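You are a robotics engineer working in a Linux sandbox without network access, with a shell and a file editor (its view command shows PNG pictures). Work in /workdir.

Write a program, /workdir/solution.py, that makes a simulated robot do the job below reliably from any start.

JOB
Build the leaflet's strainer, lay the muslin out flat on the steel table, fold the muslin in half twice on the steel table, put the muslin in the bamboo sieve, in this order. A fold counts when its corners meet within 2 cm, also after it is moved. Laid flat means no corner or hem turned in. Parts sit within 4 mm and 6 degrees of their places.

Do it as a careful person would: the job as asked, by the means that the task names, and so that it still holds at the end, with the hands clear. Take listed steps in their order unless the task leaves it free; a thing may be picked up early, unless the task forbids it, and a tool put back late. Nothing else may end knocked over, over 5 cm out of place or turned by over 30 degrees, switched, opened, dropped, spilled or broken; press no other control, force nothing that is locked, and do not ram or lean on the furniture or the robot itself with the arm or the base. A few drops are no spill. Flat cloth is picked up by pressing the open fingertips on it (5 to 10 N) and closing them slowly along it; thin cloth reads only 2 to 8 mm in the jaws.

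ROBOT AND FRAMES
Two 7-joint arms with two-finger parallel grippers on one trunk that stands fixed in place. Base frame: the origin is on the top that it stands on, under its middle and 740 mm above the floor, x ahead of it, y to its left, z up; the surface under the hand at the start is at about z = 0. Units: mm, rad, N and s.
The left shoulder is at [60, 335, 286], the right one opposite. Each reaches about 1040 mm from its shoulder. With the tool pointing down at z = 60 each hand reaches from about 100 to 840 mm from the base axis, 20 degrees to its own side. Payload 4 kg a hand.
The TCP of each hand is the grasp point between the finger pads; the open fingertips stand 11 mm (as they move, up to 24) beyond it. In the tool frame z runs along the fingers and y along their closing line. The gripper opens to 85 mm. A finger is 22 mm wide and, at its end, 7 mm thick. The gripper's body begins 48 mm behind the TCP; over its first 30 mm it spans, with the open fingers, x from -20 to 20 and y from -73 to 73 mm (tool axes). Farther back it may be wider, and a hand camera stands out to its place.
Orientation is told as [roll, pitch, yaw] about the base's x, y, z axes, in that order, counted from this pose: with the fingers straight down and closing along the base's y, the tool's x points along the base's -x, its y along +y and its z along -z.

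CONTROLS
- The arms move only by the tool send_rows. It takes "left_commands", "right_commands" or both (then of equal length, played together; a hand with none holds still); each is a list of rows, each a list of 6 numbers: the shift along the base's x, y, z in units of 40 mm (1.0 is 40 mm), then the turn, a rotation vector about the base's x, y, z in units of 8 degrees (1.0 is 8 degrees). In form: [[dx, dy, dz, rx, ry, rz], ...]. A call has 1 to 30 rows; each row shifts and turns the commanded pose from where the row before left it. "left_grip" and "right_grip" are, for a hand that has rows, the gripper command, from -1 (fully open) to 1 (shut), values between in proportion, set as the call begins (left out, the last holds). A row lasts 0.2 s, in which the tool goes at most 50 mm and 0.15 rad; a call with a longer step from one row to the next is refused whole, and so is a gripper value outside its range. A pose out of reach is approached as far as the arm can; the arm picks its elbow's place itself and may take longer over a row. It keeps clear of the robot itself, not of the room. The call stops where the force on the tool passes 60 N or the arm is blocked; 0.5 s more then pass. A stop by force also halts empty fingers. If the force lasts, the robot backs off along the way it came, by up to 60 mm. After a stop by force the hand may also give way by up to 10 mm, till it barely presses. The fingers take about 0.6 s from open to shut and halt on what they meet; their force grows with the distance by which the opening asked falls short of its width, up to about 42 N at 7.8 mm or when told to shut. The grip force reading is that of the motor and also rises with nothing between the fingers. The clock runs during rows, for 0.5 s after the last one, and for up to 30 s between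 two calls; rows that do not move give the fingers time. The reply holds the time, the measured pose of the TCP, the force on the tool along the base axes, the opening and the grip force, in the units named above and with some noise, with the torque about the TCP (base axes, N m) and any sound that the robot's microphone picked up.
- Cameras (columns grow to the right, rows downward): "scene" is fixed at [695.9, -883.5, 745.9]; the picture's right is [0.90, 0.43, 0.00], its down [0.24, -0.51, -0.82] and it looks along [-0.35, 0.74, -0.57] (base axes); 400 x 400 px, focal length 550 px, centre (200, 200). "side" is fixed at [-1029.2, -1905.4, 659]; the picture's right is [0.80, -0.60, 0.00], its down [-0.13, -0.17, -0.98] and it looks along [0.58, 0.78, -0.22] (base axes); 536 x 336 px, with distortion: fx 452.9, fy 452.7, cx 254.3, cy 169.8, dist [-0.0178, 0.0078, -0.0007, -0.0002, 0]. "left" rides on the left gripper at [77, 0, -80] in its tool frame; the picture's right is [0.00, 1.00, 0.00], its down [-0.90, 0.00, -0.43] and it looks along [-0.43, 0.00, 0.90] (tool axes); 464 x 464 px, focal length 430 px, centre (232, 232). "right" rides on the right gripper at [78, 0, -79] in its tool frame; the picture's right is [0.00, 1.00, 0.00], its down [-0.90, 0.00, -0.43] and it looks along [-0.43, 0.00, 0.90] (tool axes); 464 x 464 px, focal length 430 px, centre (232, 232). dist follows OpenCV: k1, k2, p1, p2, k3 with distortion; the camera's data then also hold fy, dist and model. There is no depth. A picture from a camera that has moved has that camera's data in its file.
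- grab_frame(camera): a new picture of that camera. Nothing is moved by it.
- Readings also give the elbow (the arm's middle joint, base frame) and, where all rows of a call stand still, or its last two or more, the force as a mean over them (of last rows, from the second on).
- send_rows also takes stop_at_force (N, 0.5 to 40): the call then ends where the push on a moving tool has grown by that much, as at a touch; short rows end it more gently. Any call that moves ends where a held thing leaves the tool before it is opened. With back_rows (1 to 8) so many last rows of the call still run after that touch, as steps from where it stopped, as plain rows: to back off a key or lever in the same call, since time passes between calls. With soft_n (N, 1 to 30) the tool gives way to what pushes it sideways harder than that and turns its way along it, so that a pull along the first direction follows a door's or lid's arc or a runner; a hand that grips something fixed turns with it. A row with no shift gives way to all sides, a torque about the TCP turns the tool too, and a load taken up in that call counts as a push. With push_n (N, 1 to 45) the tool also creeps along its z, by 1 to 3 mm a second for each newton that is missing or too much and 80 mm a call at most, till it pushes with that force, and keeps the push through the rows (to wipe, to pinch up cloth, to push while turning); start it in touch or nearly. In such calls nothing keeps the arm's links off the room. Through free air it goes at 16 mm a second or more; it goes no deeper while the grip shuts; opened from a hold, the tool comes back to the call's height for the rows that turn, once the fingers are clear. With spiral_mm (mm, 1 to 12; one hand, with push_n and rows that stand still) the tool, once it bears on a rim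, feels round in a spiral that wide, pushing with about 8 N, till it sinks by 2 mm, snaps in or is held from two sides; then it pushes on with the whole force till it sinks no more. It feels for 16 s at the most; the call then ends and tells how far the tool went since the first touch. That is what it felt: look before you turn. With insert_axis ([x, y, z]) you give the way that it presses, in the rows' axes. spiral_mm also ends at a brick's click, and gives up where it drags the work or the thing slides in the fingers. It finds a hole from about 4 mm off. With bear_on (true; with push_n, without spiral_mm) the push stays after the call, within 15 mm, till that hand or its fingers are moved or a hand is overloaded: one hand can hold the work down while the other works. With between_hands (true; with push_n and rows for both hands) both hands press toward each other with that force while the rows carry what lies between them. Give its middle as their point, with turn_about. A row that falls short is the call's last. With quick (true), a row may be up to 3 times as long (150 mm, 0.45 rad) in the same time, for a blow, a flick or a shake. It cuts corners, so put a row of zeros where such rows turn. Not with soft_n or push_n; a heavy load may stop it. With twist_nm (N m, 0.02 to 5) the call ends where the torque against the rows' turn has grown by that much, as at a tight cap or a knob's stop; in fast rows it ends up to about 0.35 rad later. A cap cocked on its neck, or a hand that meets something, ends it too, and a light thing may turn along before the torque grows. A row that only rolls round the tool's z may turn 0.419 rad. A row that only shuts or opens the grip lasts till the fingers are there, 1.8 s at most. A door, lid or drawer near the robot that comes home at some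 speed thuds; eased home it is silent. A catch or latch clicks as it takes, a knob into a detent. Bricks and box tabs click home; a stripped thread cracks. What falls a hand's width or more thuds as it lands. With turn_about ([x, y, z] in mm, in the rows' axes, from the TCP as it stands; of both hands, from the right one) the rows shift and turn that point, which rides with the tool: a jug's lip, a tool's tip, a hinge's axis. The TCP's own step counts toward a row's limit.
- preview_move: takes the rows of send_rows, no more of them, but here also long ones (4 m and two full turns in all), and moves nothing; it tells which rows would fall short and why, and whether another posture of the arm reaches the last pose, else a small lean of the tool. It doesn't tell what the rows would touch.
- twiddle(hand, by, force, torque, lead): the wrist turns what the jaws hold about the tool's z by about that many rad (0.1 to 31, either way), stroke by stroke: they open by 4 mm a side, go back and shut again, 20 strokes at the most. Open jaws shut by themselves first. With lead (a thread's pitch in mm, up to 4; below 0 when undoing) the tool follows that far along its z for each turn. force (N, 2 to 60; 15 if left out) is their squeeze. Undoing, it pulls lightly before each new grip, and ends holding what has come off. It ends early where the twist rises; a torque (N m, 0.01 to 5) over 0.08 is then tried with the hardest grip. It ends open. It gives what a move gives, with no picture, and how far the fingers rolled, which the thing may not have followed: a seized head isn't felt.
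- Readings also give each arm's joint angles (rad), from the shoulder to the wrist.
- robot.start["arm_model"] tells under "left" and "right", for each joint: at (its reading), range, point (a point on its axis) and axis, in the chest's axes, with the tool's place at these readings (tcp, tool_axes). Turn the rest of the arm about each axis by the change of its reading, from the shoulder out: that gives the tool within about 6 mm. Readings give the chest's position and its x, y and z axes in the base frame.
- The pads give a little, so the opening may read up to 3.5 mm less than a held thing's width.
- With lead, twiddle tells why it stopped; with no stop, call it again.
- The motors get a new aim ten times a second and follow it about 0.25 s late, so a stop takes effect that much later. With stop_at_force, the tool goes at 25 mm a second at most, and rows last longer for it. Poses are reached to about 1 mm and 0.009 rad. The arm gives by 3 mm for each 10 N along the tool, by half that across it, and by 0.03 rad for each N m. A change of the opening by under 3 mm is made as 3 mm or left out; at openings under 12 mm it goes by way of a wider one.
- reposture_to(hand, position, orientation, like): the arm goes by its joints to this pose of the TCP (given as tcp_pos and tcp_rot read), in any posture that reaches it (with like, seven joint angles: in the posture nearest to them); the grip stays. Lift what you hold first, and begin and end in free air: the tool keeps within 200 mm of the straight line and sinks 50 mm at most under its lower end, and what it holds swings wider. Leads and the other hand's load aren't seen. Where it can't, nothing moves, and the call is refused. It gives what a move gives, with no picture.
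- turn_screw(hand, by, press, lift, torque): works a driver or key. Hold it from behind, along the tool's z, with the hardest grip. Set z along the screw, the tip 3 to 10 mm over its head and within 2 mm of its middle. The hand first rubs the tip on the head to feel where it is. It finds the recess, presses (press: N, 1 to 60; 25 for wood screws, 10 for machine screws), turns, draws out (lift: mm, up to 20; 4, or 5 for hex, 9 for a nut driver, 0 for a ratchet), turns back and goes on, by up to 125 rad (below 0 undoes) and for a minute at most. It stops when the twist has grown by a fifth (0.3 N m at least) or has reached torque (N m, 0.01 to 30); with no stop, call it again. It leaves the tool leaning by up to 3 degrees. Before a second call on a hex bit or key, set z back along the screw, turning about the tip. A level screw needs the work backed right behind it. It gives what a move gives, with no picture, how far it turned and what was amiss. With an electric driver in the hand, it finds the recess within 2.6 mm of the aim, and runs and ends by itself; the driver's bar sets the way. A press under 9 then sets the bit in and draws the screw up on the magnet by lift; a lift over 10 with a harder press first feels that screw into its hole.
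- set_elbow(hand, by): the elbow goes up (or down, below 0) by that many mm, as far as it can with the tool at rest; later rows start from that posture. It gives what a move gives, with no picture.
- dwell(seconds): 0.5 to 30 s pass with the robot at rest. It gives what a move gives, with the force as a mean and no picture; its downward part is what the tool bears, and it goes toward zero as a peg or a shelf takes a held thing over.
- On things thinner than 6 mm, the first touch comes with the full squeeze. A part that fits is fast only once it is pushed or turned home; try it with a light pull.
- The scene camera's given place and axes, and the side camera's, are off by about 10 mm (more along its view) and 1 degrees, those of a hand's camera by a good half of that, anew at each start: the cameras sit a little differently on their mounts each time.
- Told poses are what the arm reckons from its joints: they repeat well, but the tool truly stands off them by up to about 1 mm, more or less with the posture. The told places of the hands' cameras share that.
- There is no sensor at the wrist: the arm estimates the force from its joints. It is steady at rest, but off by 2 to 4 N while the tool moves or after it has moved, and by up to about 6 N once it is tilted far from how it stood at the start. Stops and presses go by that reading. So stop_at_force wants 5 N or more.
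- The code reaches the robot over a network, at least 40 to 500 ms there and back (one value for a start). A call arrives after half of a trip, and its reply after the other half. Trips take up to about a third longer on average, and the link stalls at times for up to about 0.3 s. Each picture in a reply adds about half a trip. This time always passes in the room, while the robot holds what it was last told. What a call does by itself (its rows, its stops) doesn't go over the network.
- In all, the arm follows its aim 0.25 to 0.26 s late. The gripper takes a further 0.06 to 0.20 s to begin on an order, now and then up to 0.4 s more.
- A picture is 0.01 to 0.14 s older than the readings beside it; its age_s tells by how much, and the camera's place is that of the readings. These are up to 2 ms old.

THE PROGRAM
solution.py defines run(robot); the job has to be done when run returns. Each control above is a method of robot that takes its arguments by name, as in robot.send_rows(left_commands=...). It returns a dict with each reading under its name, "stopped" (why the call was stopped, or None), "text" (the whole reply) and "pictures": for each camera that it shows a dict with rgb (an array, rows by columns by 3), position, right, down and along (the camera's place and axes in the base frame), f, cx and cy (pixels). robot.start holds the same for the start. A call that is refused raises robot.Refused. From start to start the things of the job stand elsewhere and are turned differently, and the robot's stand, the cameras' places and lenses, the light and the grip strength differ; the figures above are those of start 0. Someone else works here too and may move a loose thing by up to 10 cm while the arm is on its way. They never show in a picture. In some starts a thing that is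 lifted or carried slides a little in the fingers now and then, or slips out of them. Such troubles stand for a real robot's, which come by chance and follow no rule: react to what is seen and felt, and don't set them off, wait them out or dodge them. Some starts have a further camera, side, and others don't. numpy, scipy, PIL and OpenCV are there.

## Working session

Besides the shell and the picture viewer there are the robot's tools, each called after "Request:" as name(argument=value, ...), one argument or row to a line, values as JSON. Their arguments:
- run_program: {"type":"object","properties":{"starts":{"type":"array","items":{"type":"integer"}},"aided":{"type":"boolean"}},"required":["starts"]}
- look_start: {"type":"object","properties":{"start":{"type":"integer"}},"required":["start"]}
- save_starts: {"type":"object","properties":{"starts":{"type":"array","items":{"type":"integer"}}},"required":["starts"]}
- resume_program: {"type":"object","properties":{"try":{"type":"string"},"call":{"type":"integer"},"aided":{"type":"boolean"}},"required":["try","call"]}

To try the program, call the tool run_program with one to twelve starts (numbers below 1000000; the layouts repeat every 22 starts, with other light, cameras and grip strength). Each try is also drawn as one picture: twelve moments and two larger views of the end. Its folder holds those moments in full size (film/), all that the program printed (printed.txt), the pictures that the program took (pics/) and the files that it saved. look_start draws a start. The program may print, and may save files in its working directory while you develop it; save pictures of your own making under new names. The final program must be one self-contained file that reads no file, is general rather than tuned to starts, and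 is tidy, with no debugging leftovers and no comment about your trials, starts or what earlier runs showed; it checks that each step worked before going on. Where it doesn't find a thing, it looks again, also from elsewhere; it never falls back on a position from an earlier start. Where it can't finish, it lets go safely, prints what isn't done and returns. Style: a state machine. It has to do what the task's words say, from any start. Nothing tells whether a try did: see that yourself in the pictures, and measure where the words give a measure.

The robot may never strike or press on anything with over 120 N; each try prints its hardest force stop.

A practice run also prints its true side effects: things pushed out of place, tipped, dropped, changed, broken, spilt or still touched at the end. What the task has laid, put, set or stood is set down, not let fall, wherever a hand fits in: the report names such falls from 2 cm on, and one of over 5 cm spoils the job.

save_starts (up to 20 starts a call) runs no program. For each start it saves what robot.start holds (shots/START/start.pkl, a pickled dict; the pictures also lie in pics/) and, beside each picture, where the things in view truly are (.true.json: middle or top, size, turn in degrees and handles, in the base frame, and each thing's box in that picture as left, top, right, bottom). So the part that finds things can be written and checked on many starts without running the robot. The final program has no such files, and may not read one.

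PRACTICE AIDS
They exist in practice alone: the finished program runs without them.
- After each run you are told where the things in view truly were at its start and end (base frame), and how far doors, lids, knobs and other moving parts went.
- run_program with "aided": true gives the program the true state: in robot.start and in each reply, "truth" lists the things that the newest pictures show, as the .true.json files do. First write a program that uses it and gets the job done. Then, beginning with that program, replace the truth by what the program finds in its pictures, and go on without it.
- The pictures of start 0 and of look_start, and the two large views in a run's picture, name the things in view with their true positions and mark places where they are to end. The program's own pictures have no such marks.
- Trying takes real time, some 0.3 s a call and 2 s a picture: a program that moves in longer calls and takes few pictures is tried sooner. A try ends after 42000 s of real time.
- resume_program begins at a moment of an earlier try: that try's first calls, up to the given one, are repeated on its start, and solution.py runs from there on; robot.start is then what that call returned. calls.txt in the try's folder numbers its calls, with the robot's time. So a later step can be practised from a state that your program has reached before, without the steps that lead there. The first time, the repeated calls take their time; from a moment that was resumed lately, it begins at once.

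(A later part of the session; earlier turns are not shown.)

```bash
cd /workdir; cat src/10_geometry.py src/40_motion.py
```

```text
"""Builds the strainer, spreads the muslin, folds it twice and lays it in the sieve.

Lengths are in mm and angles in degrees, in the base frame. A pose is an array
[x, y, z, yaw, pitch, roll]; for a thing, x, y, z is the middle of its underside.
"""
import copy
import itertools
import re
from collections import Counter
from contextlib import suppress
from dataclasses import dataclass, field
from enum import Enum
from functools import cached_property
from typing import Callable

import cv2
import numpy as np
from scipy.ndimage import gaussian_filter1d
from scipy.optimize import least_squares
from scipy.signal import find_peaks
from scipy.spatial.transform import Rotation

HANDS = ("left", "right")
OTHER = {"left": "right", "right": "left"}
SIDE = {"left": 1, "right": -1}
YAW, PITCH, ROLL = 3, 4, 5


class Setback(Exception):
    """A step did not work, but may be tried again."""


# ---------------------------------------------------------------- geometry

def pose(x=0.0, y=0.0, z=0.0, yaw=0.0, pitch=0.0, roll=0.0):
    return np.array([x, y, z, yaw, pitch, roll], float)


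def axes_of(p):
    """The rotation matrix of a pose."""
    (cy, cp, cr), (sy, sp, sr) = np.cos(np.radians(p[3:])), np.sin(np.radians(p[3:]))
    return np.array([[cy * cp, cy * sp * sr - sy * cr, cy * sp * cr + sy * sr],
                     [sy * cp, sy * sp * sr + cy * cr, sy * sp * cr - cy * sr],
                     [-sp, cp * sr, cp * cr]])


def to_base(p, points):
    return np.asarray(points, float) @ axes_of(p).T + p[:3]


def to_local(p, points):
    return (np.asarray(points, float) - p[:3]) @ axes_of(p)


def pose_from(place, axes, yaw_near):
    roll, pitch, yaw = Rotation.from_matrix(axes).as_euler("xyz", degrees=True)
    return pose(*place, yaw_near + wrap(yaw - yaw_near), pitch, roll)


def placed(frame, local):
    """A pose that is given in this frame, in the base frame."""
    return pose_from(to_base(frame, local[:3]), axes_of(frame) @ axes_of(local), frame[3] + local[3])


def seen_from(frame, p):
    """A pose that is given in the base frame, in this frame."""
    return pose_from(to_local(frame, p[:3]), axes_of(frame).T @ axes_of(p), p[3] - frame[3])


def wrap(angle, period=360.0):
    return (angle + period / 2) % period - period / 2


def length(v):
    return np.linalg.norm(v, axis=-1)


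def unit(v):
    v = np.asarray(v, float)
    return v / (length(v)[..., None] + 1e-9)


def heading(v):
    return np.degrees(np.arctan2(v[1], v[0]))


def direction(angle):
    return np.array([np.cos(np.radians(angle)), np.sin(np.radians(angle))])


def across(v):
    """A vector of the plane, turned a quarter to the left."""
    return np.stack([-v[..., 1], v[..., 0]], axis=-1)


def at_height(points, z):
    points = np.asarray(points, float)[..., :2]
    return np.concatenate([points, np.broadcast_to(z, points.shape[:-1])[..., None]], axis=-1)


def box_corners(box):
    return np.array(list(itertools.product(*box)), float)


def between(a, b, count):
    """So many evenly spaced poses after a, up to b."""
    return a + np.multiply.outer(np.arange(1, count + 1) / count, b - a)


# ---------------------------------------------------------------- room and reach

SHOULDER = {hand: np.array([60.0, 335.0 * SIDE[hand], 286.0]) for hand in HANDS}
UPPER_ARM, FOREARM, HAND_LENGTH = 421, 314, 310
WIDE_OPEN, PINCH_OPENING = 85, 36
FINGERTIPS = 24   # how far the shut fingertips stand beyond the grasp point
PARKED = {"left": pose(400, 420, 320, 150), "right": pose(400, -440, 320, 210)}
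ASIDE = pose(300, -640, 420, 150)   # the right hand's place while the left one is over the pan


def holding(tip):
    """The hand's pose in which its fingertips have this pose, with their lowest edge at its height."""
    edge = np.abs(axes_of(tip)[2, :2]) @ [11, 8]
    return pose(*to_base(tip, [0, 0, FINGERTIPS]) + [0, 0, edge], *tip[3:])


def tip_of(p):
    """The other way round."""
    return 2 * p - holding(p)


def fingertips(p):
    return to_base(p, [0, 0, -FINGERTIPS])[:2]


def hand_balls(p, opening):
    """Balls (x, y, z, radius) that fill a hand, its camera and its wrist."""
    finger = opening / 2
    balls = [(-78, 0, 100, 20), (45, 0, 105, 24), (0, 0, 125, 40), (0, 0, 175, 38), (0, 0, 225, 38),
             (0, 0, 275, 48), (0, 0, 310, 55)]
    for side in (-1, 1):
        balls += [(-55, 28 * side, 155, 26), (0, 48 * side, 72, 22), (0, (finger + 18) * side, 32, 17),
                  (0, (finger + 2) * side, -6, 10)]
    balls = np.array(balls, float)
    return np.column_stack([to_base(p, balls[:, :3]), balls[:, 3]])


def gap(balls, others):
    return (length(balls[:, None, :3] - others[:, :3]) - balls[:, None, 3] - others[:, 3]).min()


def wrist_of(hand, p):
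    """Where the wrist is, from the shoulder."""
    return to_base(p, [0, 0, HAND_LENGTH]) - SHOULDER[hand]


def unwound(hand, p):
    """The pose with its yaw counted within the one turn that the wrist can make."""
    bearing = heading(wrist_of(hand, p))
    return pose(*p[:3], bearing + (p[3] - bearing) % 360, *p[4:])


def forearm_to(wrist):
    """The forearm's direction, with the elbow up."""
    reach = length(wrist)
    bend = np.clip((FOREARM ** 2 + reach ** 2 - UPPER_ARM ** 2) / (2 * FOREARM * reach), -1, 1)
    slope = np.arcsin(wrist[2] / reach) - np.arccos(bend)
    return np.append(unit(wrist[:2]) * np.cos(slope), np.sin(slope))


def arm_balls(hand, p, opening):
    """Balls that fill an arm and its hand."""
    wrist = wrist_of(hand, p)
    elbow = wrist - FOREARM * forearm_to(wrist)
    points = np.vstack([between(wrist, elbow, 4), between(elbow, 0.5 * elbow, 2)])
    return np.vstack([hand_balls(p, opening), np.column_stack([points + SHOULDER[hand], np.full(len(points), 55)])])


def strain(hand, p):
    """0 where the arm takes this pose with ease, 1 or more at its limits."""
    wrist = wrist_of(hand, p)
    reach, out = length(wrist), length(wrist[:2])
    kink = np.degrees(np.arccos(np.clip(-forearm_to(wrist) @ axes_of(p)[:, 2], -1, 1)))
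    twist = abs(p[3] - heading(wrist) - 180)
    return max(0.0, (300 - reach) / 45, (reach - 680) / 42, (270 - out) / 110, (kink - 95) / 20,
               (twist - 140) / 30, (abs(heading(wrist)) - 80) / 30)


class Room:
    """What the hands have to keep clear of."""

    POSTS = ((0, 0, 62, 120), (0, 0, 35, 800), (60, 330, 50, 340), (60, -330, 50, 340))  # x, y, radius, height

    def __init__(self):
        self.wall, self.right_edge, self.left_edge = np.inf, -np.inf, np.inf
        self.things = []

    def without(self, *shapes):
        room = copy.copy(self)
        room.things = [thing for thing in self.things if thing.shape not in shapes]
        return room

    def distances(self, points, ignore=()):
        """From each point to the nearest obstacle other than the table top."""
        nearest = self.wall - points[:, 0]
        for x, y, radius, height in self.POSTS:
            nearest = np.minimum(nearest, np.maximum(length(points[:, :2] - [x, y]) - radius, points[:, 2] - height))
        for thing in self.things:
            if thing not in ignore:
                local = to_local(thing.pose, points)
                for low, high in np.transpose(thing.shape.boxes, (0, 2, 1)):
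                    beyond = np.maximum(low - local, local - high)
                    nearest = np.minimum(nearest, length(np.maximum(beyond, 0)) + np.minimum(beyond.max(axis=1), 0))
        return nearest

    def solids(self):
        """The corners of everything that may block a view."""
        ring = direction(np.arange(0, 360, 30)).T
        posts = [np.vstack([at_height([x, y] + radius * ring, z) for z in (0, min(height, 340))])
                 for x, y, radius, height in self.POSTS]
        return posts + [thing.solids(4)[0] if thing.shape is LEAFLET else np.vstack(thing.solids(4)) for thing in self.things]

    def clearance(self, balls, ignore=()):
        return (self.distances(balls[:, :3], ignore) - balls[:, 3]).min()


def awkwardness(room, poses, ignore=()):
    """Near 0 where the hands take these poses with ease and in the clear, over 1 at the limit."""
    cost, bodies = 0.0, []
    for hand, p in poses.items():
        balls = arm_balls(hand, p, PINCH_OPENING)
        radii = balls[:, 3]
        off_table = np.where(radii > 10, np.maximum(balls[:, 2], balls[:, 1] - room.left_edge), np.inf)
        free = np.minimum(room.distances(balls[:, :3], ignore), off_table) - radii
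        cost += strain(hand, p) ** 4 + 7 * max(0, 1 - (free / np.clip(1.3 * radii - 5, 12, 32)).min()) ** 2
        bodies.append(balls)
    if len(poses) > 1:
        crossed = (poses["right"] - poses["left"])[1]
        cost += (max(0, 35 - gap(*bodies)) / 18) ** 2 + (max(0, crossed) / 200) ** 2
    return cost


def find_way(start, goal, clear, moving):
    """Waypoints for a pair of hands: straight, else over the top, else where branches from both ends meet."""
    if clear(start, goal):
        return [goal]
    trees = [[start]], [[goal]]
    for rise in (0, 70, 150):
        up, over = start.copy(), goal.copy()
        up[:, 2] = over[:, 2] = np.maximum(start, goal)[:, 2] + rise * moving[:, 0]
        if clear(start, up) and clear(goal, over):
            if clear(up, over):
                return [up, over, goal]
            trees[0].append([start, up])
            trees[1].append([goal, over])
    chance = np.random.default_rng(0)
    for k in range(2500):
        near, far = trees[k % 2], trees[1 - k % 2]
        branch = near[int(len(near) * chance.random() ** 2)]
        stride = chance.normal(size=(2, 6)) * pose(70, 70, 60, 25) * chance.random()
        node = branch[-1] + chance.random((2, 6)) ** 3 * (far[0][0] - branch[-1]) + moving * stride
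        if clear(branch[-1], node):
            near.append(branch + [node])
            other = min(far, key=lambda other: length(other[-1] - node).sum() * (1 + chance.random()))
            if clear(node, other[-1]):
                way, kept = (near[-1] + other[::-1])[::1 - 2 * (k % 2)], [0]
                while kept[-1] < len(way) - 1:
                    reached = (j for j in range(len(way) - 1, kept[-1] + 1, -1) if clear(way[kept[-1]], way[j]))
                    kept.append(next(reached, kept[-1] + 1))
                return [way[j] for j in kept[1:]]
    return None


def eye_pose(target, distance, yaw, tilt=0.0):
    """The hand's pose in which its camera looks at the target, so far tilted from straight down."""
    p = pose(yaw=yaw, pitch=25.5 - tilt)
    p[:3] = to_base(pose(*target, yaw, -tilt), [0, 0, distance]) - axes_of(p) @ [-77, 0, 80]
    return p


# ---------------------------------------------------------------- the arms

class Slipped(Setback):
    """What a hand held has left it."""


class Arms:
    def __init__(self, robot, room):
        self.robot, self.room = robot, room
        self.readings = robot.start
        self.mounts = {hand: pose() for hand in HANDS}
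        self.casts = {}
        self.last_yaw = {hand: 180.0 for hand in HANDS}

    def pose(self, hand):
        roll, pitch, yaw = np.degrees(self.readings[hand + "_tcp_rot"])
        yaw = self.last_yaw[hand] + wrap(yaw - self.last_yaw[hand])
        return pose(*self.readings[hand + "_tcp_pos"], yaw, pitch, roll)

    def opening(self, hand):
        return self.readings[hand + "_gripper_width"]

    def force(self, hand):
        return np.array(self.readings[hand + "_contact_force"], float)

    def balls(self, hand):
        return hand_balls(self.pose(hand), self.opening(hand))

    def play(self, paths, grips=None, despite_slips=False, **options):
        """Takes the hands through their poses, one a row. Tells whether a touch ended it early."""
        options.update({hand + "_grip": 1 - 2 * opening / WIDE_OPEN for hand, opening in (grips or {}).items()})
        done, aims = 0, {hand: self.pose(hand) for hand in paths}
        while done < max(map(len, paths.values())):
            commands = {}
            for hand, path in paths.items():
                poses = np.vstack([aims[hand], path[done:done + 30]])
                turns = Rotation.from_matrix([axes_of(b) @ axes_of(a).T for a, b in zip(poses, poses[1:])])
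                rows = np.hstack([np.diff(poses[:, :3], axis=0) / 40, turns.as_rotvec(degrees=True) / 8])
                commands[hand + "_commands"], aims[hand] = rows.tolist(), poses[-1]
            self.readings = self.robot.send_rows(**commands, **options)
            stopped = self.readings["stopped"]
            row = re.search(r"stopped in row (\d+)", self.readings["text"])
            done += int(row[1]) if row else 30
            self.last_yaw.update({hand: path[:done][-1][YAW] for hand, path in paths.items()})
            if stopped and "left the tool" in stopped:
                if not despite_slips:
                    raise Slipped(stopped)
                aims = {hand: self.pose(hand) for hand in paths}
                paths = {hand: [*between(aims[hand], path[:done][-1], 3), *path[done:]] for hand, path in paths.items()}
                done = 0
            elif stopped:
                if not options.keys() & {"stop_at_force", "spiral_mm"}:
                    raise Setback(stopped)
                return True
        return False

    def move(self, routes, step=45.0, grips=None, rest=1, **options):
        """Moves each hand in straight lines through its pose or poses, `step` mm a row."""
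        routes = {hand: np.vstack([self.pose(hand), route]) for hand, route in routes.items()}
        paths = {hand: [] for hand in routes}
        for k in range(1, max(map(len, routes.values()))):
            legs = {hand: route[[min(k - 1, len(route) - 1), min(k, len(route) - 1)]] for hand, route in routes.items()}
            count = max(max(length((b - a)[:3]) / step, length((b - a)[3:]) / max(7.5, step / 6)) for a, b in legs.values())
            for hand, (a, b) in legs.items():
                paths[hand].extend(between(a, b, int(count) + 1))
        return self.play({hand: path + path[-1:] * rest for hand, path in paths.items()}, grips, **options)

    def shift(self, hands, by, **options):
        return self.move({hand: self.pose(hand) + pose(*by) for hand in hands}, **options)

    def grip(self, hands, opening, **options):
        self.shift(hands, (0, 0, 0), grips={hand: opening for hand in hands}, **{"rest": 0, **options})

    def route(self, goals, opening=None, load=None, ignore=()):
        """For each of these hands, the poses by which it gets to its goal in the clear, with the balls of its load."""
        start = np.array([self.pose(hand) for hand in HANDS])
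        goal = np.array([goals.get(hand, p) for hand, p in zip(HANDS, start)])

        def trouble(pair):
            bodies, values = [], []
            for hand, p in zip(HANDS, pair):
                balls = arm_balls(hand, p, opening if hand in goals and opening else self.opening(hand))
                if hand in goals and load is not None:
                    balls = np.vstack([balls, np.column_stack([to_base(p, load[:, :3]), load[:, 3]])])
                if hand in goals:
                    values += [15 - self.room.clearance(balls, ignore), 70 - (balls[:, 2] - balls[:, 3]).min(),
                               30 * (strain(hand, p) - 0.9)]
                bodies.append(balls)
            return np.array(values + [20 - gap(*bodies)])

        ends = [(end, np.maximum(trouble(end), 0) + 2) for end in (start, goal)]

        def limits(pair):
            """Only near its ends may the way be as tight as they are."""
            return np.max([tight if length((pair - end)[:, :3]).max() < 90 else np.minimum(tight, 10) for end, tight in ends], axis=0)

        def clear(a, b):
            pairs = between(a, b, int(length(b - a).max() / 20) + 1)
            return all((trouble(pair) < limits(pair)).all() for pair in itertools.chain(pairs[::-5], pairs))

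        way = find_way(start, goal, clear, np.array([[hand in goals] for hand in HANDS]))
        if way is None:
            raise Setback("there is no clear way for the hands")
        return {hand: [pair[HANDS.index(hand)] for pair in way] for hand in goals}

    def travel(self, goals, opening=None):
        """Takes empty hands through free air, and straightens an arm whose elbow has drifted on the way."""
        grips = None if opening is None else {hand: opening for hand in goals}
        self.move(self.route(goals, opening), grips=grips, rest=2)
        for hand, goal in goals.items():
            awry = abs(self.readings[hand + "_joint angles"][2]) > 0.9 or length(self.pose(hand) - goal) > 8
            balls = self.balls(hand)
            if awry and goal[2] > 200 and min(self.room.clearance(balls), gap(balls, self.balls(OTHER[hand]))) > 90:
                with suppress(self.robot.Refused):
                    self.reposture(hand, goal)
        self.check_arrival(goals)

    def check_arrival(self, goals):
        for hand, goal in goals.items():
            if length(self.pose(hand) - goal) > 8:
                raise Setback(f"the {hand} hand fell short of its place")

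    def reposture(self, hand, p):
        """Goes to a pose in free air, with the elbow up and the wrist unwound."""
        bearing = heading(wrist_of(hand, p))
        like = [-SIDE[hand] * np.radians(bearing), 0.2, 0, 1.6, 0, 1.3, -SIDE[hand] * np.radians(p[3] - bearing - 180)]
        self.readings = self.robot.reposture_to(hand=hand, position=p[:3].tolist(), like=[float(v) for v in like],
                                                orientation=np.radians(wrap(p[:2:-1])).tolist())
        self.last_yaw[hand] = p[3]

    def park(self, *hands):
        away = {hand: PARKED[hand] for hand in hands if length(self.pose(hand) - PARKED[hand]) > 8}
        if away:
            self.travel(away)

    def drag(self, hand, path, opening):
        """Presses the fingertips on what lies under them in the first of these poses, and slides it through the others."""
        self.park(OTHER[hand])
        self.travel({hand: path[0] + pose(z=90)}, opening)
        self.move({hand: path[0] + pose(z=30)}, rest=0)
        self.move({hand: path[0] + pose(z=4)}, step=10, stop_at_force=9)
        self.shift([hand], (0, 0, 0), rest=6, push_n=7)
        self.move({hand: self.pose(hand) + np.subtract(path[1:], path[0])}, step=10, push_n=7, despite_slips=True)
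        self.shift([hand], (0, 0, 90), step=25, despite_slips=True)

    def settle(self):
        """Sets down whatever the hands hold, and takes them out of the way."""
        holders = [hand for hand in HANDS if 0.4 < self.opening(hand) < 22]
        if holders:
            self.shift(holders, (0, 0, 28 - min(self.pose(hand)[2] for hand in holders)), step=10,
                       stop_at_force=9, despite_slips=True)
            self.grip(holders, PINCH_OPENING, rest=1)
        low = [hand for hand in HANDS if self.pose(hand)[2] < 200]
        if low:
            self.shift(low, (0, 0, 70), step=25)
        self.park(*HANDS)

    def viewpoint(self, hand, target, distance, yaws=range(0, 360, 30), tilts=(0, 12, 25)):
        """The easiest pose for looking at the target, from nearer if need be. The first of the tilts is preferred."""
        def cost(p):
            balls = hand_balls(p, WIDE_OPEN)
            tight = max(0, 30 - self.room.clearance(balls), 50 - gap(balls, self.balls(OTHER[hand])))
            return (3 * strain(hand, p) ** 2 + tight / 10 + abs(p[3] - self.pose(hand)[3]) / 400
                    + abs(p[4] - poses[0][4]) / 60)

        for nearer in range(0, 121, 30):
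            poses = [unwound(hand, eye_pose(target, distance - nearer, yaw, tilt)) for tilt in tilts for yaw in yaws]
            best = min(poses, key=cost)
            if strain(hand, best) < 0.85:
                break
        return best

    def look(self, hand):
        picture = self.robot.grab_frame(camera=hand)["pictures"][hand]
        view = View(picture, hand, self.mounts[hand], self.casts.get(hand))
        for box in finger_boxes(self.opening(hand)):
            view.hide(to_base(self.pose(hand), box_corners(box)))
        for *centre, radius in self.balls(OTHER[hand]):
            view.hide(centre + box_corners([(-radius, radius)] * 3) @ view.told_axes.T)
        return view

    def look_from(self, viewpoints):
        self.travel(viewpoints, WIDE_OPEN)
        return [self.look(hand) for hand in viewpoints]

    def look_at(self, hand, *where, **how):
        return self.look_from({hand: self.viewpoint(hand, *where, **how)})[0]
```

```bash
cd /workdir; cat src/50_strainer.py
```

```text
# ---------------------------------------------------------------- the strainer

# Where the leaflet puts the parts, in the pan's frame.
SEATS = {BATTEN: (pose(0, -55, 66), pose(0, 55, 66)), SIEVE: (pose(0, 0, 83),)}
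GRIPPED_WIDTH = {"batten": (12, 22), "sieve": (4.5, 11)}
BATTEN_LIES = ((BATTEN, 0), (BATTEN_OVERTURNED, 0), (BATTEN_ON_ITS_SIDE, 0), (BATTEN_ON_ITS_SIDE, 180), (BATTEN_ASLANT, 0))
PART_OPENING = 32
TOPPLING_LEAN = 46
# Views of the table (x, y, yaw, tilt), for the left and the right camera together.
LOOKOUTS = (((510, 290, 150, 0), (400, -280, 240, 10)), ((240, 270, 150, 25), (330, -20, 270, 10)))
MORE_LOOKOUTS = (((560, 200, 210, 0), (200, -250, 210, 30)), ((220, 60, 180, 25), (530, -400, 180, 0)))


def lookout(x, y, yaw, tilt):
    return eye_pose((x, y, 0), 540, yaw, tilt)


def holds_of(shape):
    """The ways to grip a part, as the hand's pose in its frame."""
    for flip, pitch in itertools.product((0, 180), (0, 10, -10, 20, -20, 28, -28)):
        tips = 24 * np.cos(np.radians(pitch)) + 11 * abs(np.sin(np.radians(pitch)))
        if shape is BATTEN:
            yield from (pose(x, 0, tips + 3, flip, pitch) for x in (0, 20, -20, 40, -40, 70, -70))
        else:
            yield from (pose(*103.5 * direction(wall), tips + 11, wall + 90 + flip, pitch) for wall in range(0, 360, 90))


def balls_of(thing, holder):
    """Balls along a part's lower edges, in the frame of the hand that holds it."""
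    x, y, _ = thing.shape.size / 2 - 8
    points = [(a, b, 12) for a in np.linspace(-x, x, 7) for b in np.linspace(-y, y, int(y / 30) + 2)]
    return np.column_stack([to_local(holder, to_base(thing.pose, points)), np.full(len(points), 12)])


class Strainer:
    """Finds the pan, the battens and the sieve, and puts them together."""

    def __init__(self, arms, room):
        self.arms, self.room = arms, room
        self.pan = self.leaflet = None
        self.parts = {BATTEN: [], SIEVE: []}
        self.tolerance = 3.0

    def sweep(self, lookouts):
        return [view for pair in lookouts
                for view in self.arms.look_from({hand: lookout(*where) for hand, where in zip(HANDS, pair)})]

    def survey(self):
        """Learns how the cameras sit, from the pan and the sieve, and where the leaflet and the table's edges are."""
        arms = self.arms
        for hand, where in zip(HANDS, LOOKOUTS[0]):
            arms.mounts[hand][:] = 0
            arms.reposture(hand, lookout(*where))
        views = self.sweep(LOOKOUTS)
        marks = candidates(SIEVE, views, count=1) + candidates(PAN, views, count=1)
        if len(marks) < 2:
            raise Setback("the pan or the sieve is not in view")
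        for turn, distance in ((-80, 340), (0, 440), (80, 340)):
            views += arms.look_from({
                hand: arms.viewpoint(hand, at_height(mark.pose, mark.shape.size[2]), distance,
                                     180 + SIDE[hand] * turn + np.arange(-30, 31, 15), (0, 12, 25, 35))
                for hand, mark in zip(HANDS, marks)})
        fit(marks, views, (26, 20, 14, 7, 4, 3), MOUNT_PLAY)
        if min(mark.match for mark in marks) < 0.7:
            raise Setback("the pictures of the pan and the sieve do not agree")
        self.pan = marks[1]
        arms.casts = {hand: np.median([view.cast for view in views if view.hand == hand], axis=0) for hand in HANDS}
        self.leaflet = find_leaflet(views) or find_leaflet(views + self.sweep(MORE_LOOKOUTS))
        if self.leaflet is None:
            raise Setback("the leaflet is not in view")
        table = find_table(views, self.leaflet)
        if table is None:
            raise Setback("the steel table is not in view")
        self.room.wall, self.room.right_edge, self.room.left_edge = table
        self.room.things = [self.leaflet, self.pan]

    def inspect_pan(self):
        """Measures the pan and whatever lies on it."""
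        self.arms.park("left")
        top = at_height(self.pan.pose, 75)
        views = [self.arms.look_at("right", top - [0, 45, 0], 370, [270], [tilt]) for tilt in (0, 52)]
        for view in views:
            view.mount = view.mount.copy()
        for shape in (SIEVE, BATTEN):
            found = find(shape, views, SEATS[shape][0][2], ANYHOW)
            self.parts[shape] = [part for part in found if part.pose[2] > 40 and length(part.pose[:2] - top[:2]) < 110]
            if self.parts[SIEVE]:
                break
        pan, uppermost = Thing(PAN, self.pan.pose.copy()), self.parts[SIEVE] or self.parts[BATTEN]
        fit([pan], [view.without(uppermost) for view in views], (9, 5, 3), AIM_PLAY)
        for part in uppermost:
            fit([part], views, (6, 4, 3))
        note('panfit', pan.pose, pan.seen, pan.match)
        if pan.match < 0.55 or length(pan.pose - self.pan.pose) > 12:
            self.pan = (candidates(PAN, self.sweep(LOOKOUTS), count=1) or [self.pan])[0]
            raise Setback("the pan is not where it was")
        self.pan = pan
        self.update_room()

    def find_loose_parts(self):
        """Looks over the table for the parts that are not on the pan."""
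        views, loose = [], {}
        for lookouts in (LOOKOUTS, MORE_LOOKOUTS):
            for view in self.sweep(lookouts):
                for solid in (self.leaflet.solids(8)[0], self.pan.solids(18)[0]):
                    view.hide(solid)
                views.append(view)
            loose = {shape: find(shape, views)[:len(seats) - len(self.parts[shape])] for shape, seats in SEATS.items()}
            if all(len(self.parts[shape] + loose[shape]) == len(seats) for shape, seats in SEATS.items()):
                break
        for shape in SEATS:
            self.parts[shape] += loose[shape]
        self.update_room()

    def update_room(self):
        self.room.things = [self.leaflet, self.pan] + self.parts[BATTEN] + self.parts[SIEVE]

    def sits(self, part, seat):
        off = part.pose - placed(self.pan.pose, seat)
        return length(off[:2]) < self.tolerance and abs(off[2]) < 3.5 and abs(wrap(off[3], part.shape.period)) < 3

    def free_seats(self, shape):
        return [seat for seat in SEATS[shape] if not any(self.sits(part, seat) for part in self.parts[shape])]

    def plan(self, part, seat, hands=HANDS):
        """The easiest way to bring the part to its seat: the cost, the hand, its hold and the seat, turned to suit."""
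        def cost(hand, p, ignore):
            tight = max(0, 8 - self.room.clearance(hand_balls(p, PART_OPENING), ignore))
            return max(strain(hand, p), strain(hand, p + pose(z=max(40, 140 - p[2])))) ** 3 + tight / 8

        plans = []
        for hand, hold in itertools.product(hands, holds_of(part.shape)):
            pick = unwound(hand, placed(part.pose, hold))
            awkward = cost(hand, pick, [part]) + abs(hold[4]) / 200 + abs(hold[0]) / 150 * (part.shape is BATTEN)
            for turned in (seat - pose(yaw=hold[3]), seat - pose(yaw=hold[3] + 180)):
                put = unwound(hand, placed(placed(self.pan.pose, turned), hold))
                plans.append((awkward + cost(hand, put, [part, self.pan] + self.parts[BATTEN]) + abs(put[3] - pick[3]) / 900,
                              hand, hold, turned))
        return min(plans, key=lambda plan: plan[0])

    def add(self, shape):
        """Puts one more part of this shape in its place."""
        self.find_loose_parts()
        seats = self.free_seats(shape)
        parts = [part for part in self.parts[shape] if not any(self.sits(part, seat) for seat in SEATS[shape])]
        if not parts:
            raise Setback(f"no loose {shape.name} is in view")
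        pairings = [[(part, self.plan(part, seat)) for part, seat in zip(parts, order)] for order in itertools.permutations(seats)]
        pairing = min(pairings, key=lambda pairs: sum(plan[0] for _, plan in pairs))
        part, (_, hand, hold, seat) = min(pairing, key=lambda pair: pair[0].pose[0] - 10 * pair[0].pose[2])
        self.arms.park(OTHER[hand])
        self.examine(hand, part)
        if part.shape is not shape:
            return self.tip_over(part)
        if shape is BATTEN and self.room.clearance(hand_balls(placed(part.pose, hold), PART_OPENING), [part, self.pan]) < 1:
            return self.drag_clear(hand, part)
        grasp = self.pick(hand, part, hold)
        try:
            self.seat(hand, part, grasp, seat)
        except Slipped:
            raise
        except Setback:
            self.put_back(hand, part, grasp)
            raise

    def examine(self, hand, part):
        """Measures a part from close by and, for a batten, tells from aside which way up it lies."""
        lies = BATTEN_LIES if part.shape is BATTEN else [(part.shape, 0)]
        guesses, matches = [Thing(shape, part.pose + pose(yaw=turn)) for shape, turn in lies], 0
        views = [self.arms.look_at(hand, part.pose[:3], 330, part.pose[YAW] + np.array([60, 90, 120, 240, 270, 300]), tilts)
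                 for tilts in [(45, 35)] * (part.shape is BATTEN) + [(0, 12, 25)]]
        for chosen in (views[:1], views[-1:], views, views[-1:]):
            for guess in guesses:
                fit([guess], chosen)
            matches += len(chosen) * np.array([guess.match for guess in guesses])
        note('examine', matches * 100, true('batten'))
        best = guesses[matches.argmax()]
        part.shape, part.pose = best.shape, best.pose
        if best.match < 0.5:
            raise Setback(f"the {part.shape.name} is not where it was")

    def drag_clear(self, hand, batten):
        """Slides a batten away from what lies too close beside it for the fingers."""
        side = max((1, -1), key=lambda side: self.room.distances(to_base(batten.pose, [[0, 30 * side, 12]]), [batten])[0])
        presses = [unwound(hand, holding(placed(placed(batten.pose, pose(z=17, roll=-15 * side)), pose(yaw=flip))))
                   for flip in (0, 180)]
        press = min(presses, key=lambda p: strain(hand, p))
        self.arms.drag(hand, [press, press + pose(*30 * side * across(direction(batten.pose[YAW])))], 0)

    def plan_tipping(self, batten):
        """The easiest way to stand a batten on its edge in a free place: the hand, its hold and its leaning pose."""
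        room, (_, bar, (_, top)) = self.room, batten.shape.boxes[0]
        edge, footprint = pose(0, -batten.shape.size[1] / 2), between(np.array([-150, -12, 12]), [135, -12, 12], 19)
        places = Grid((room.wall - 380, room.left_edge - 310), (room.wall - 50, room.left_edge - 50), 40).points
        plans = []
        for place, yaw in itertools.product(places.reshape(-1, 2), range(0, 360, 30)):
            points = to_base(pose(*place, 0, yaw), footprint)
            if min(room.distances(points, [batten]).min(), room.left_edge - points[:, 1].max()) > 40:
                for hand, flip in itertools.product(HANDS, (0, 180)):
                    hold = pose(0, np.mean(bar), top + 15, flip)
                    grasp = unwound(hand, placed(batten.pose, hold))
                    leaning = unwound(hand, placed(pose(*place, 0, yaw, 0, TOPPLING_LEAN), seen_from(edge, hold)))
                    cost = awkwardness(room, {hand: leaning}, [batten]) + strain(hand, grasp) ** 4
                    plans.append((cost + length(leaning - grasp) / 900, hand, hold, leaning))
        if not plans:
            raise Setback("there is no room for setting a batten upright")
        note('tip over', min(plans, key=lambda plan: plan[0]))
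        return min(plans, key=lambda plan: plan[0])[1:]

    def tip_over(self, batten):
        """Gives a batten a quarter turn towards upright: leans it past its balance and lets it topple."""
        arms, (hand, hold, leaning) = self.arms, self.plan_tipping(batten)
        arms.park(OTHER[hand])
        grasp = self.pick(hand, batten, hold)
        self.carry(hand, batten, grasp, leaning + pose(z=110))
        arms.move({hand: leaning + pose(z=12)}, step=25)
        arms.move({hand: leaning}, step=3, stop_at_force=8)
        arms.grip([hand], arms.opening(hand) + 7, rest=1)
        arms.move({hand: [placed(arms.pose(hand), pose(z=back)) for back in (5, 10, 15, 20)]})
        arms.shift([hand], (0, 0, 100), step=25)

    def pick(self, hand, part, hold):
        arms = self.arms
        grasp = unwound(hand, placed(part.pose, hold))
        arms.travel({hand: grasp + pose(z=75)}, PART_OPENING)
        close_up = Thing(part.shape, part.pose.copy(), pose(4, 4, 0.01, 2, 0.01, 0.01))
        fit([close_up], [arms.look(hand)], (6, 4, 3))
        note('close up', close_up.seen, close_up.match)
        if close_up.match < 0.4 or length(close_up.pose - part.pose) > 10:
            raise Setback(f"the {part.shape.name} is not where it was")
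        arms.move({hand: grasp + pose(z=40)}, rest=0)
        if arms.move({hand: grasp}, step=5, stop_at_force=12):
            raise Setback(f"the fingers met something above the {part.shape.name}")
        arms.grip([hand], 0, rest=1)
        self.check_grip(hand, part)
        return grasp

    def check_grip(self, hand, part):
        low, high = GRIPPED_WIDTH[part.shape.name]
        if not low < self.arms.opening(hand) < high:
            raise Slipped(f"the {part.shape.name} is not between the fingers")

    def carry(self, hand, part, grasp, goal):
        arms = self.arms
        up = arms.pose(hand)
        up[2] = max(goal[2], up[2] + 30)
        arms.move({hand: up}, step=35)
        arms.move(arms.route({hand: goal}, load=balls_of(part, grasp), ignore=[part]), step=35, rest=2)
        self.check_grip(hand, part)
        arms.check_arrival({hand: goal})

    def measure_held(self, hand, part, grasp):
        """Looks with the other camera where the held part and the pan under it are."""
        arms, watcher = self.arms, OTHER[hand]
        expected = placed(arms.pose(hand), seen_from(grasp, part.pose))
        view = arms.look_at(watcher, at_height(expected, 110), 420, [180 + 90 * SIDE[watcher]], [45])
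        arms.park(watcher)
        along = direction(arms.pose(hand)[3])
        slides = [(other.pose - expected)[:2] @ along for other in candidates(part.shape, [view], expected[2])]
        play = pose(*(0.1 + 20 * np.abs(along)), 3, 0.05, 5, 5 if part.shape is SIEVE else 0.01)
        guesses = [Thing(part.shape, expected + pose(*slide * along), play)
                   for slide in [0] + slides if abs(slide) < 110]
        for guess in guesses:
            fit([guess], [view], (16, 10, 5, 3))
        held = max(guesses, key=lambda guess: guess.match)
        for solid in held.solids():
            view.hide(solid)
        pan = Thing(PAN, self.pan.pose.copy(), pose(3, 4, 0.01, 0.05, 0.01, 0.01))
        fit([pan], [view], (6, 4, 3))
        pan.pose[1:] = self.pan.pose[1:]
        note('held', [(g.pose, round(g.match, 2)) for g in guesses], 'expected', expected, 'pan', pan.pose[:2], pan.match, true('sieve'))
        if pan.match < 0.35 or held.match < 0.45:
            raise Setback(f"the pan or the held {part.shape.name} is not where it was")
        return held, pan

    def seat(self, hand, part, grasp, seat):
        """Lowers the part into its seat, and feels for the notches if it stops short of them."""
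        arms = self.arms
        hover = placed(placed(self.pan.pose, seat), seen_from(part.pose, grasp)) + pose(z=50)
        self.carry(hand, part, grasp, unwound(hand, hover))
        held, pan = self.measure_held(hand, part, grasp)
        goal = placed(placed(pan.pose, seat), seen_from(held.pose, arms.pose(hand)))
        goal[3] = arms.pose(hand)[3] + wrap(goal[3] - arms.pose(hand)[3])
        for above in (22, 14):
            arms.move({hand: goal + pose(z=above)}, step=15)
        arms.check_arrival({hand: goal + pose(z=above)})
        touched = arms.move({hand: goal - pose(z=2)}, step=3, stop_at_force=8)
        note('touched', hand, goal, touched, arms.pose(hand) - goal, arms.force(hand), true('sieve'))
        if part.shape is BATTEN and arms.pose(hand)[2] > goal[2] + 3:
            arms.shift([hand], (0, 0, 0), push_n=8, spiral_mm=4, insert_axis=[0, 0, -1])
            note('spiral', arms.pose(hand) - goal, true('sieve'))
        self.let_go(hand)

    def put_back(self, hand, part, grasp):
        self.arms.park(OTHER[hand])
        self.carry(hand, part, grasp, grasp + pose(z=110))
        self.arms.move({hand: grasp + pose(z=20)})
        self.arms.move({hand: grasp}, step=4, stop_at_force=9)
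        self.let_go(hand)

    def let_go(self, hand):
        self.arms.grip([hand], PART_OPENING, rest=1)
        self.arms.shift([hand], (0, 0, 70), step=25)
```

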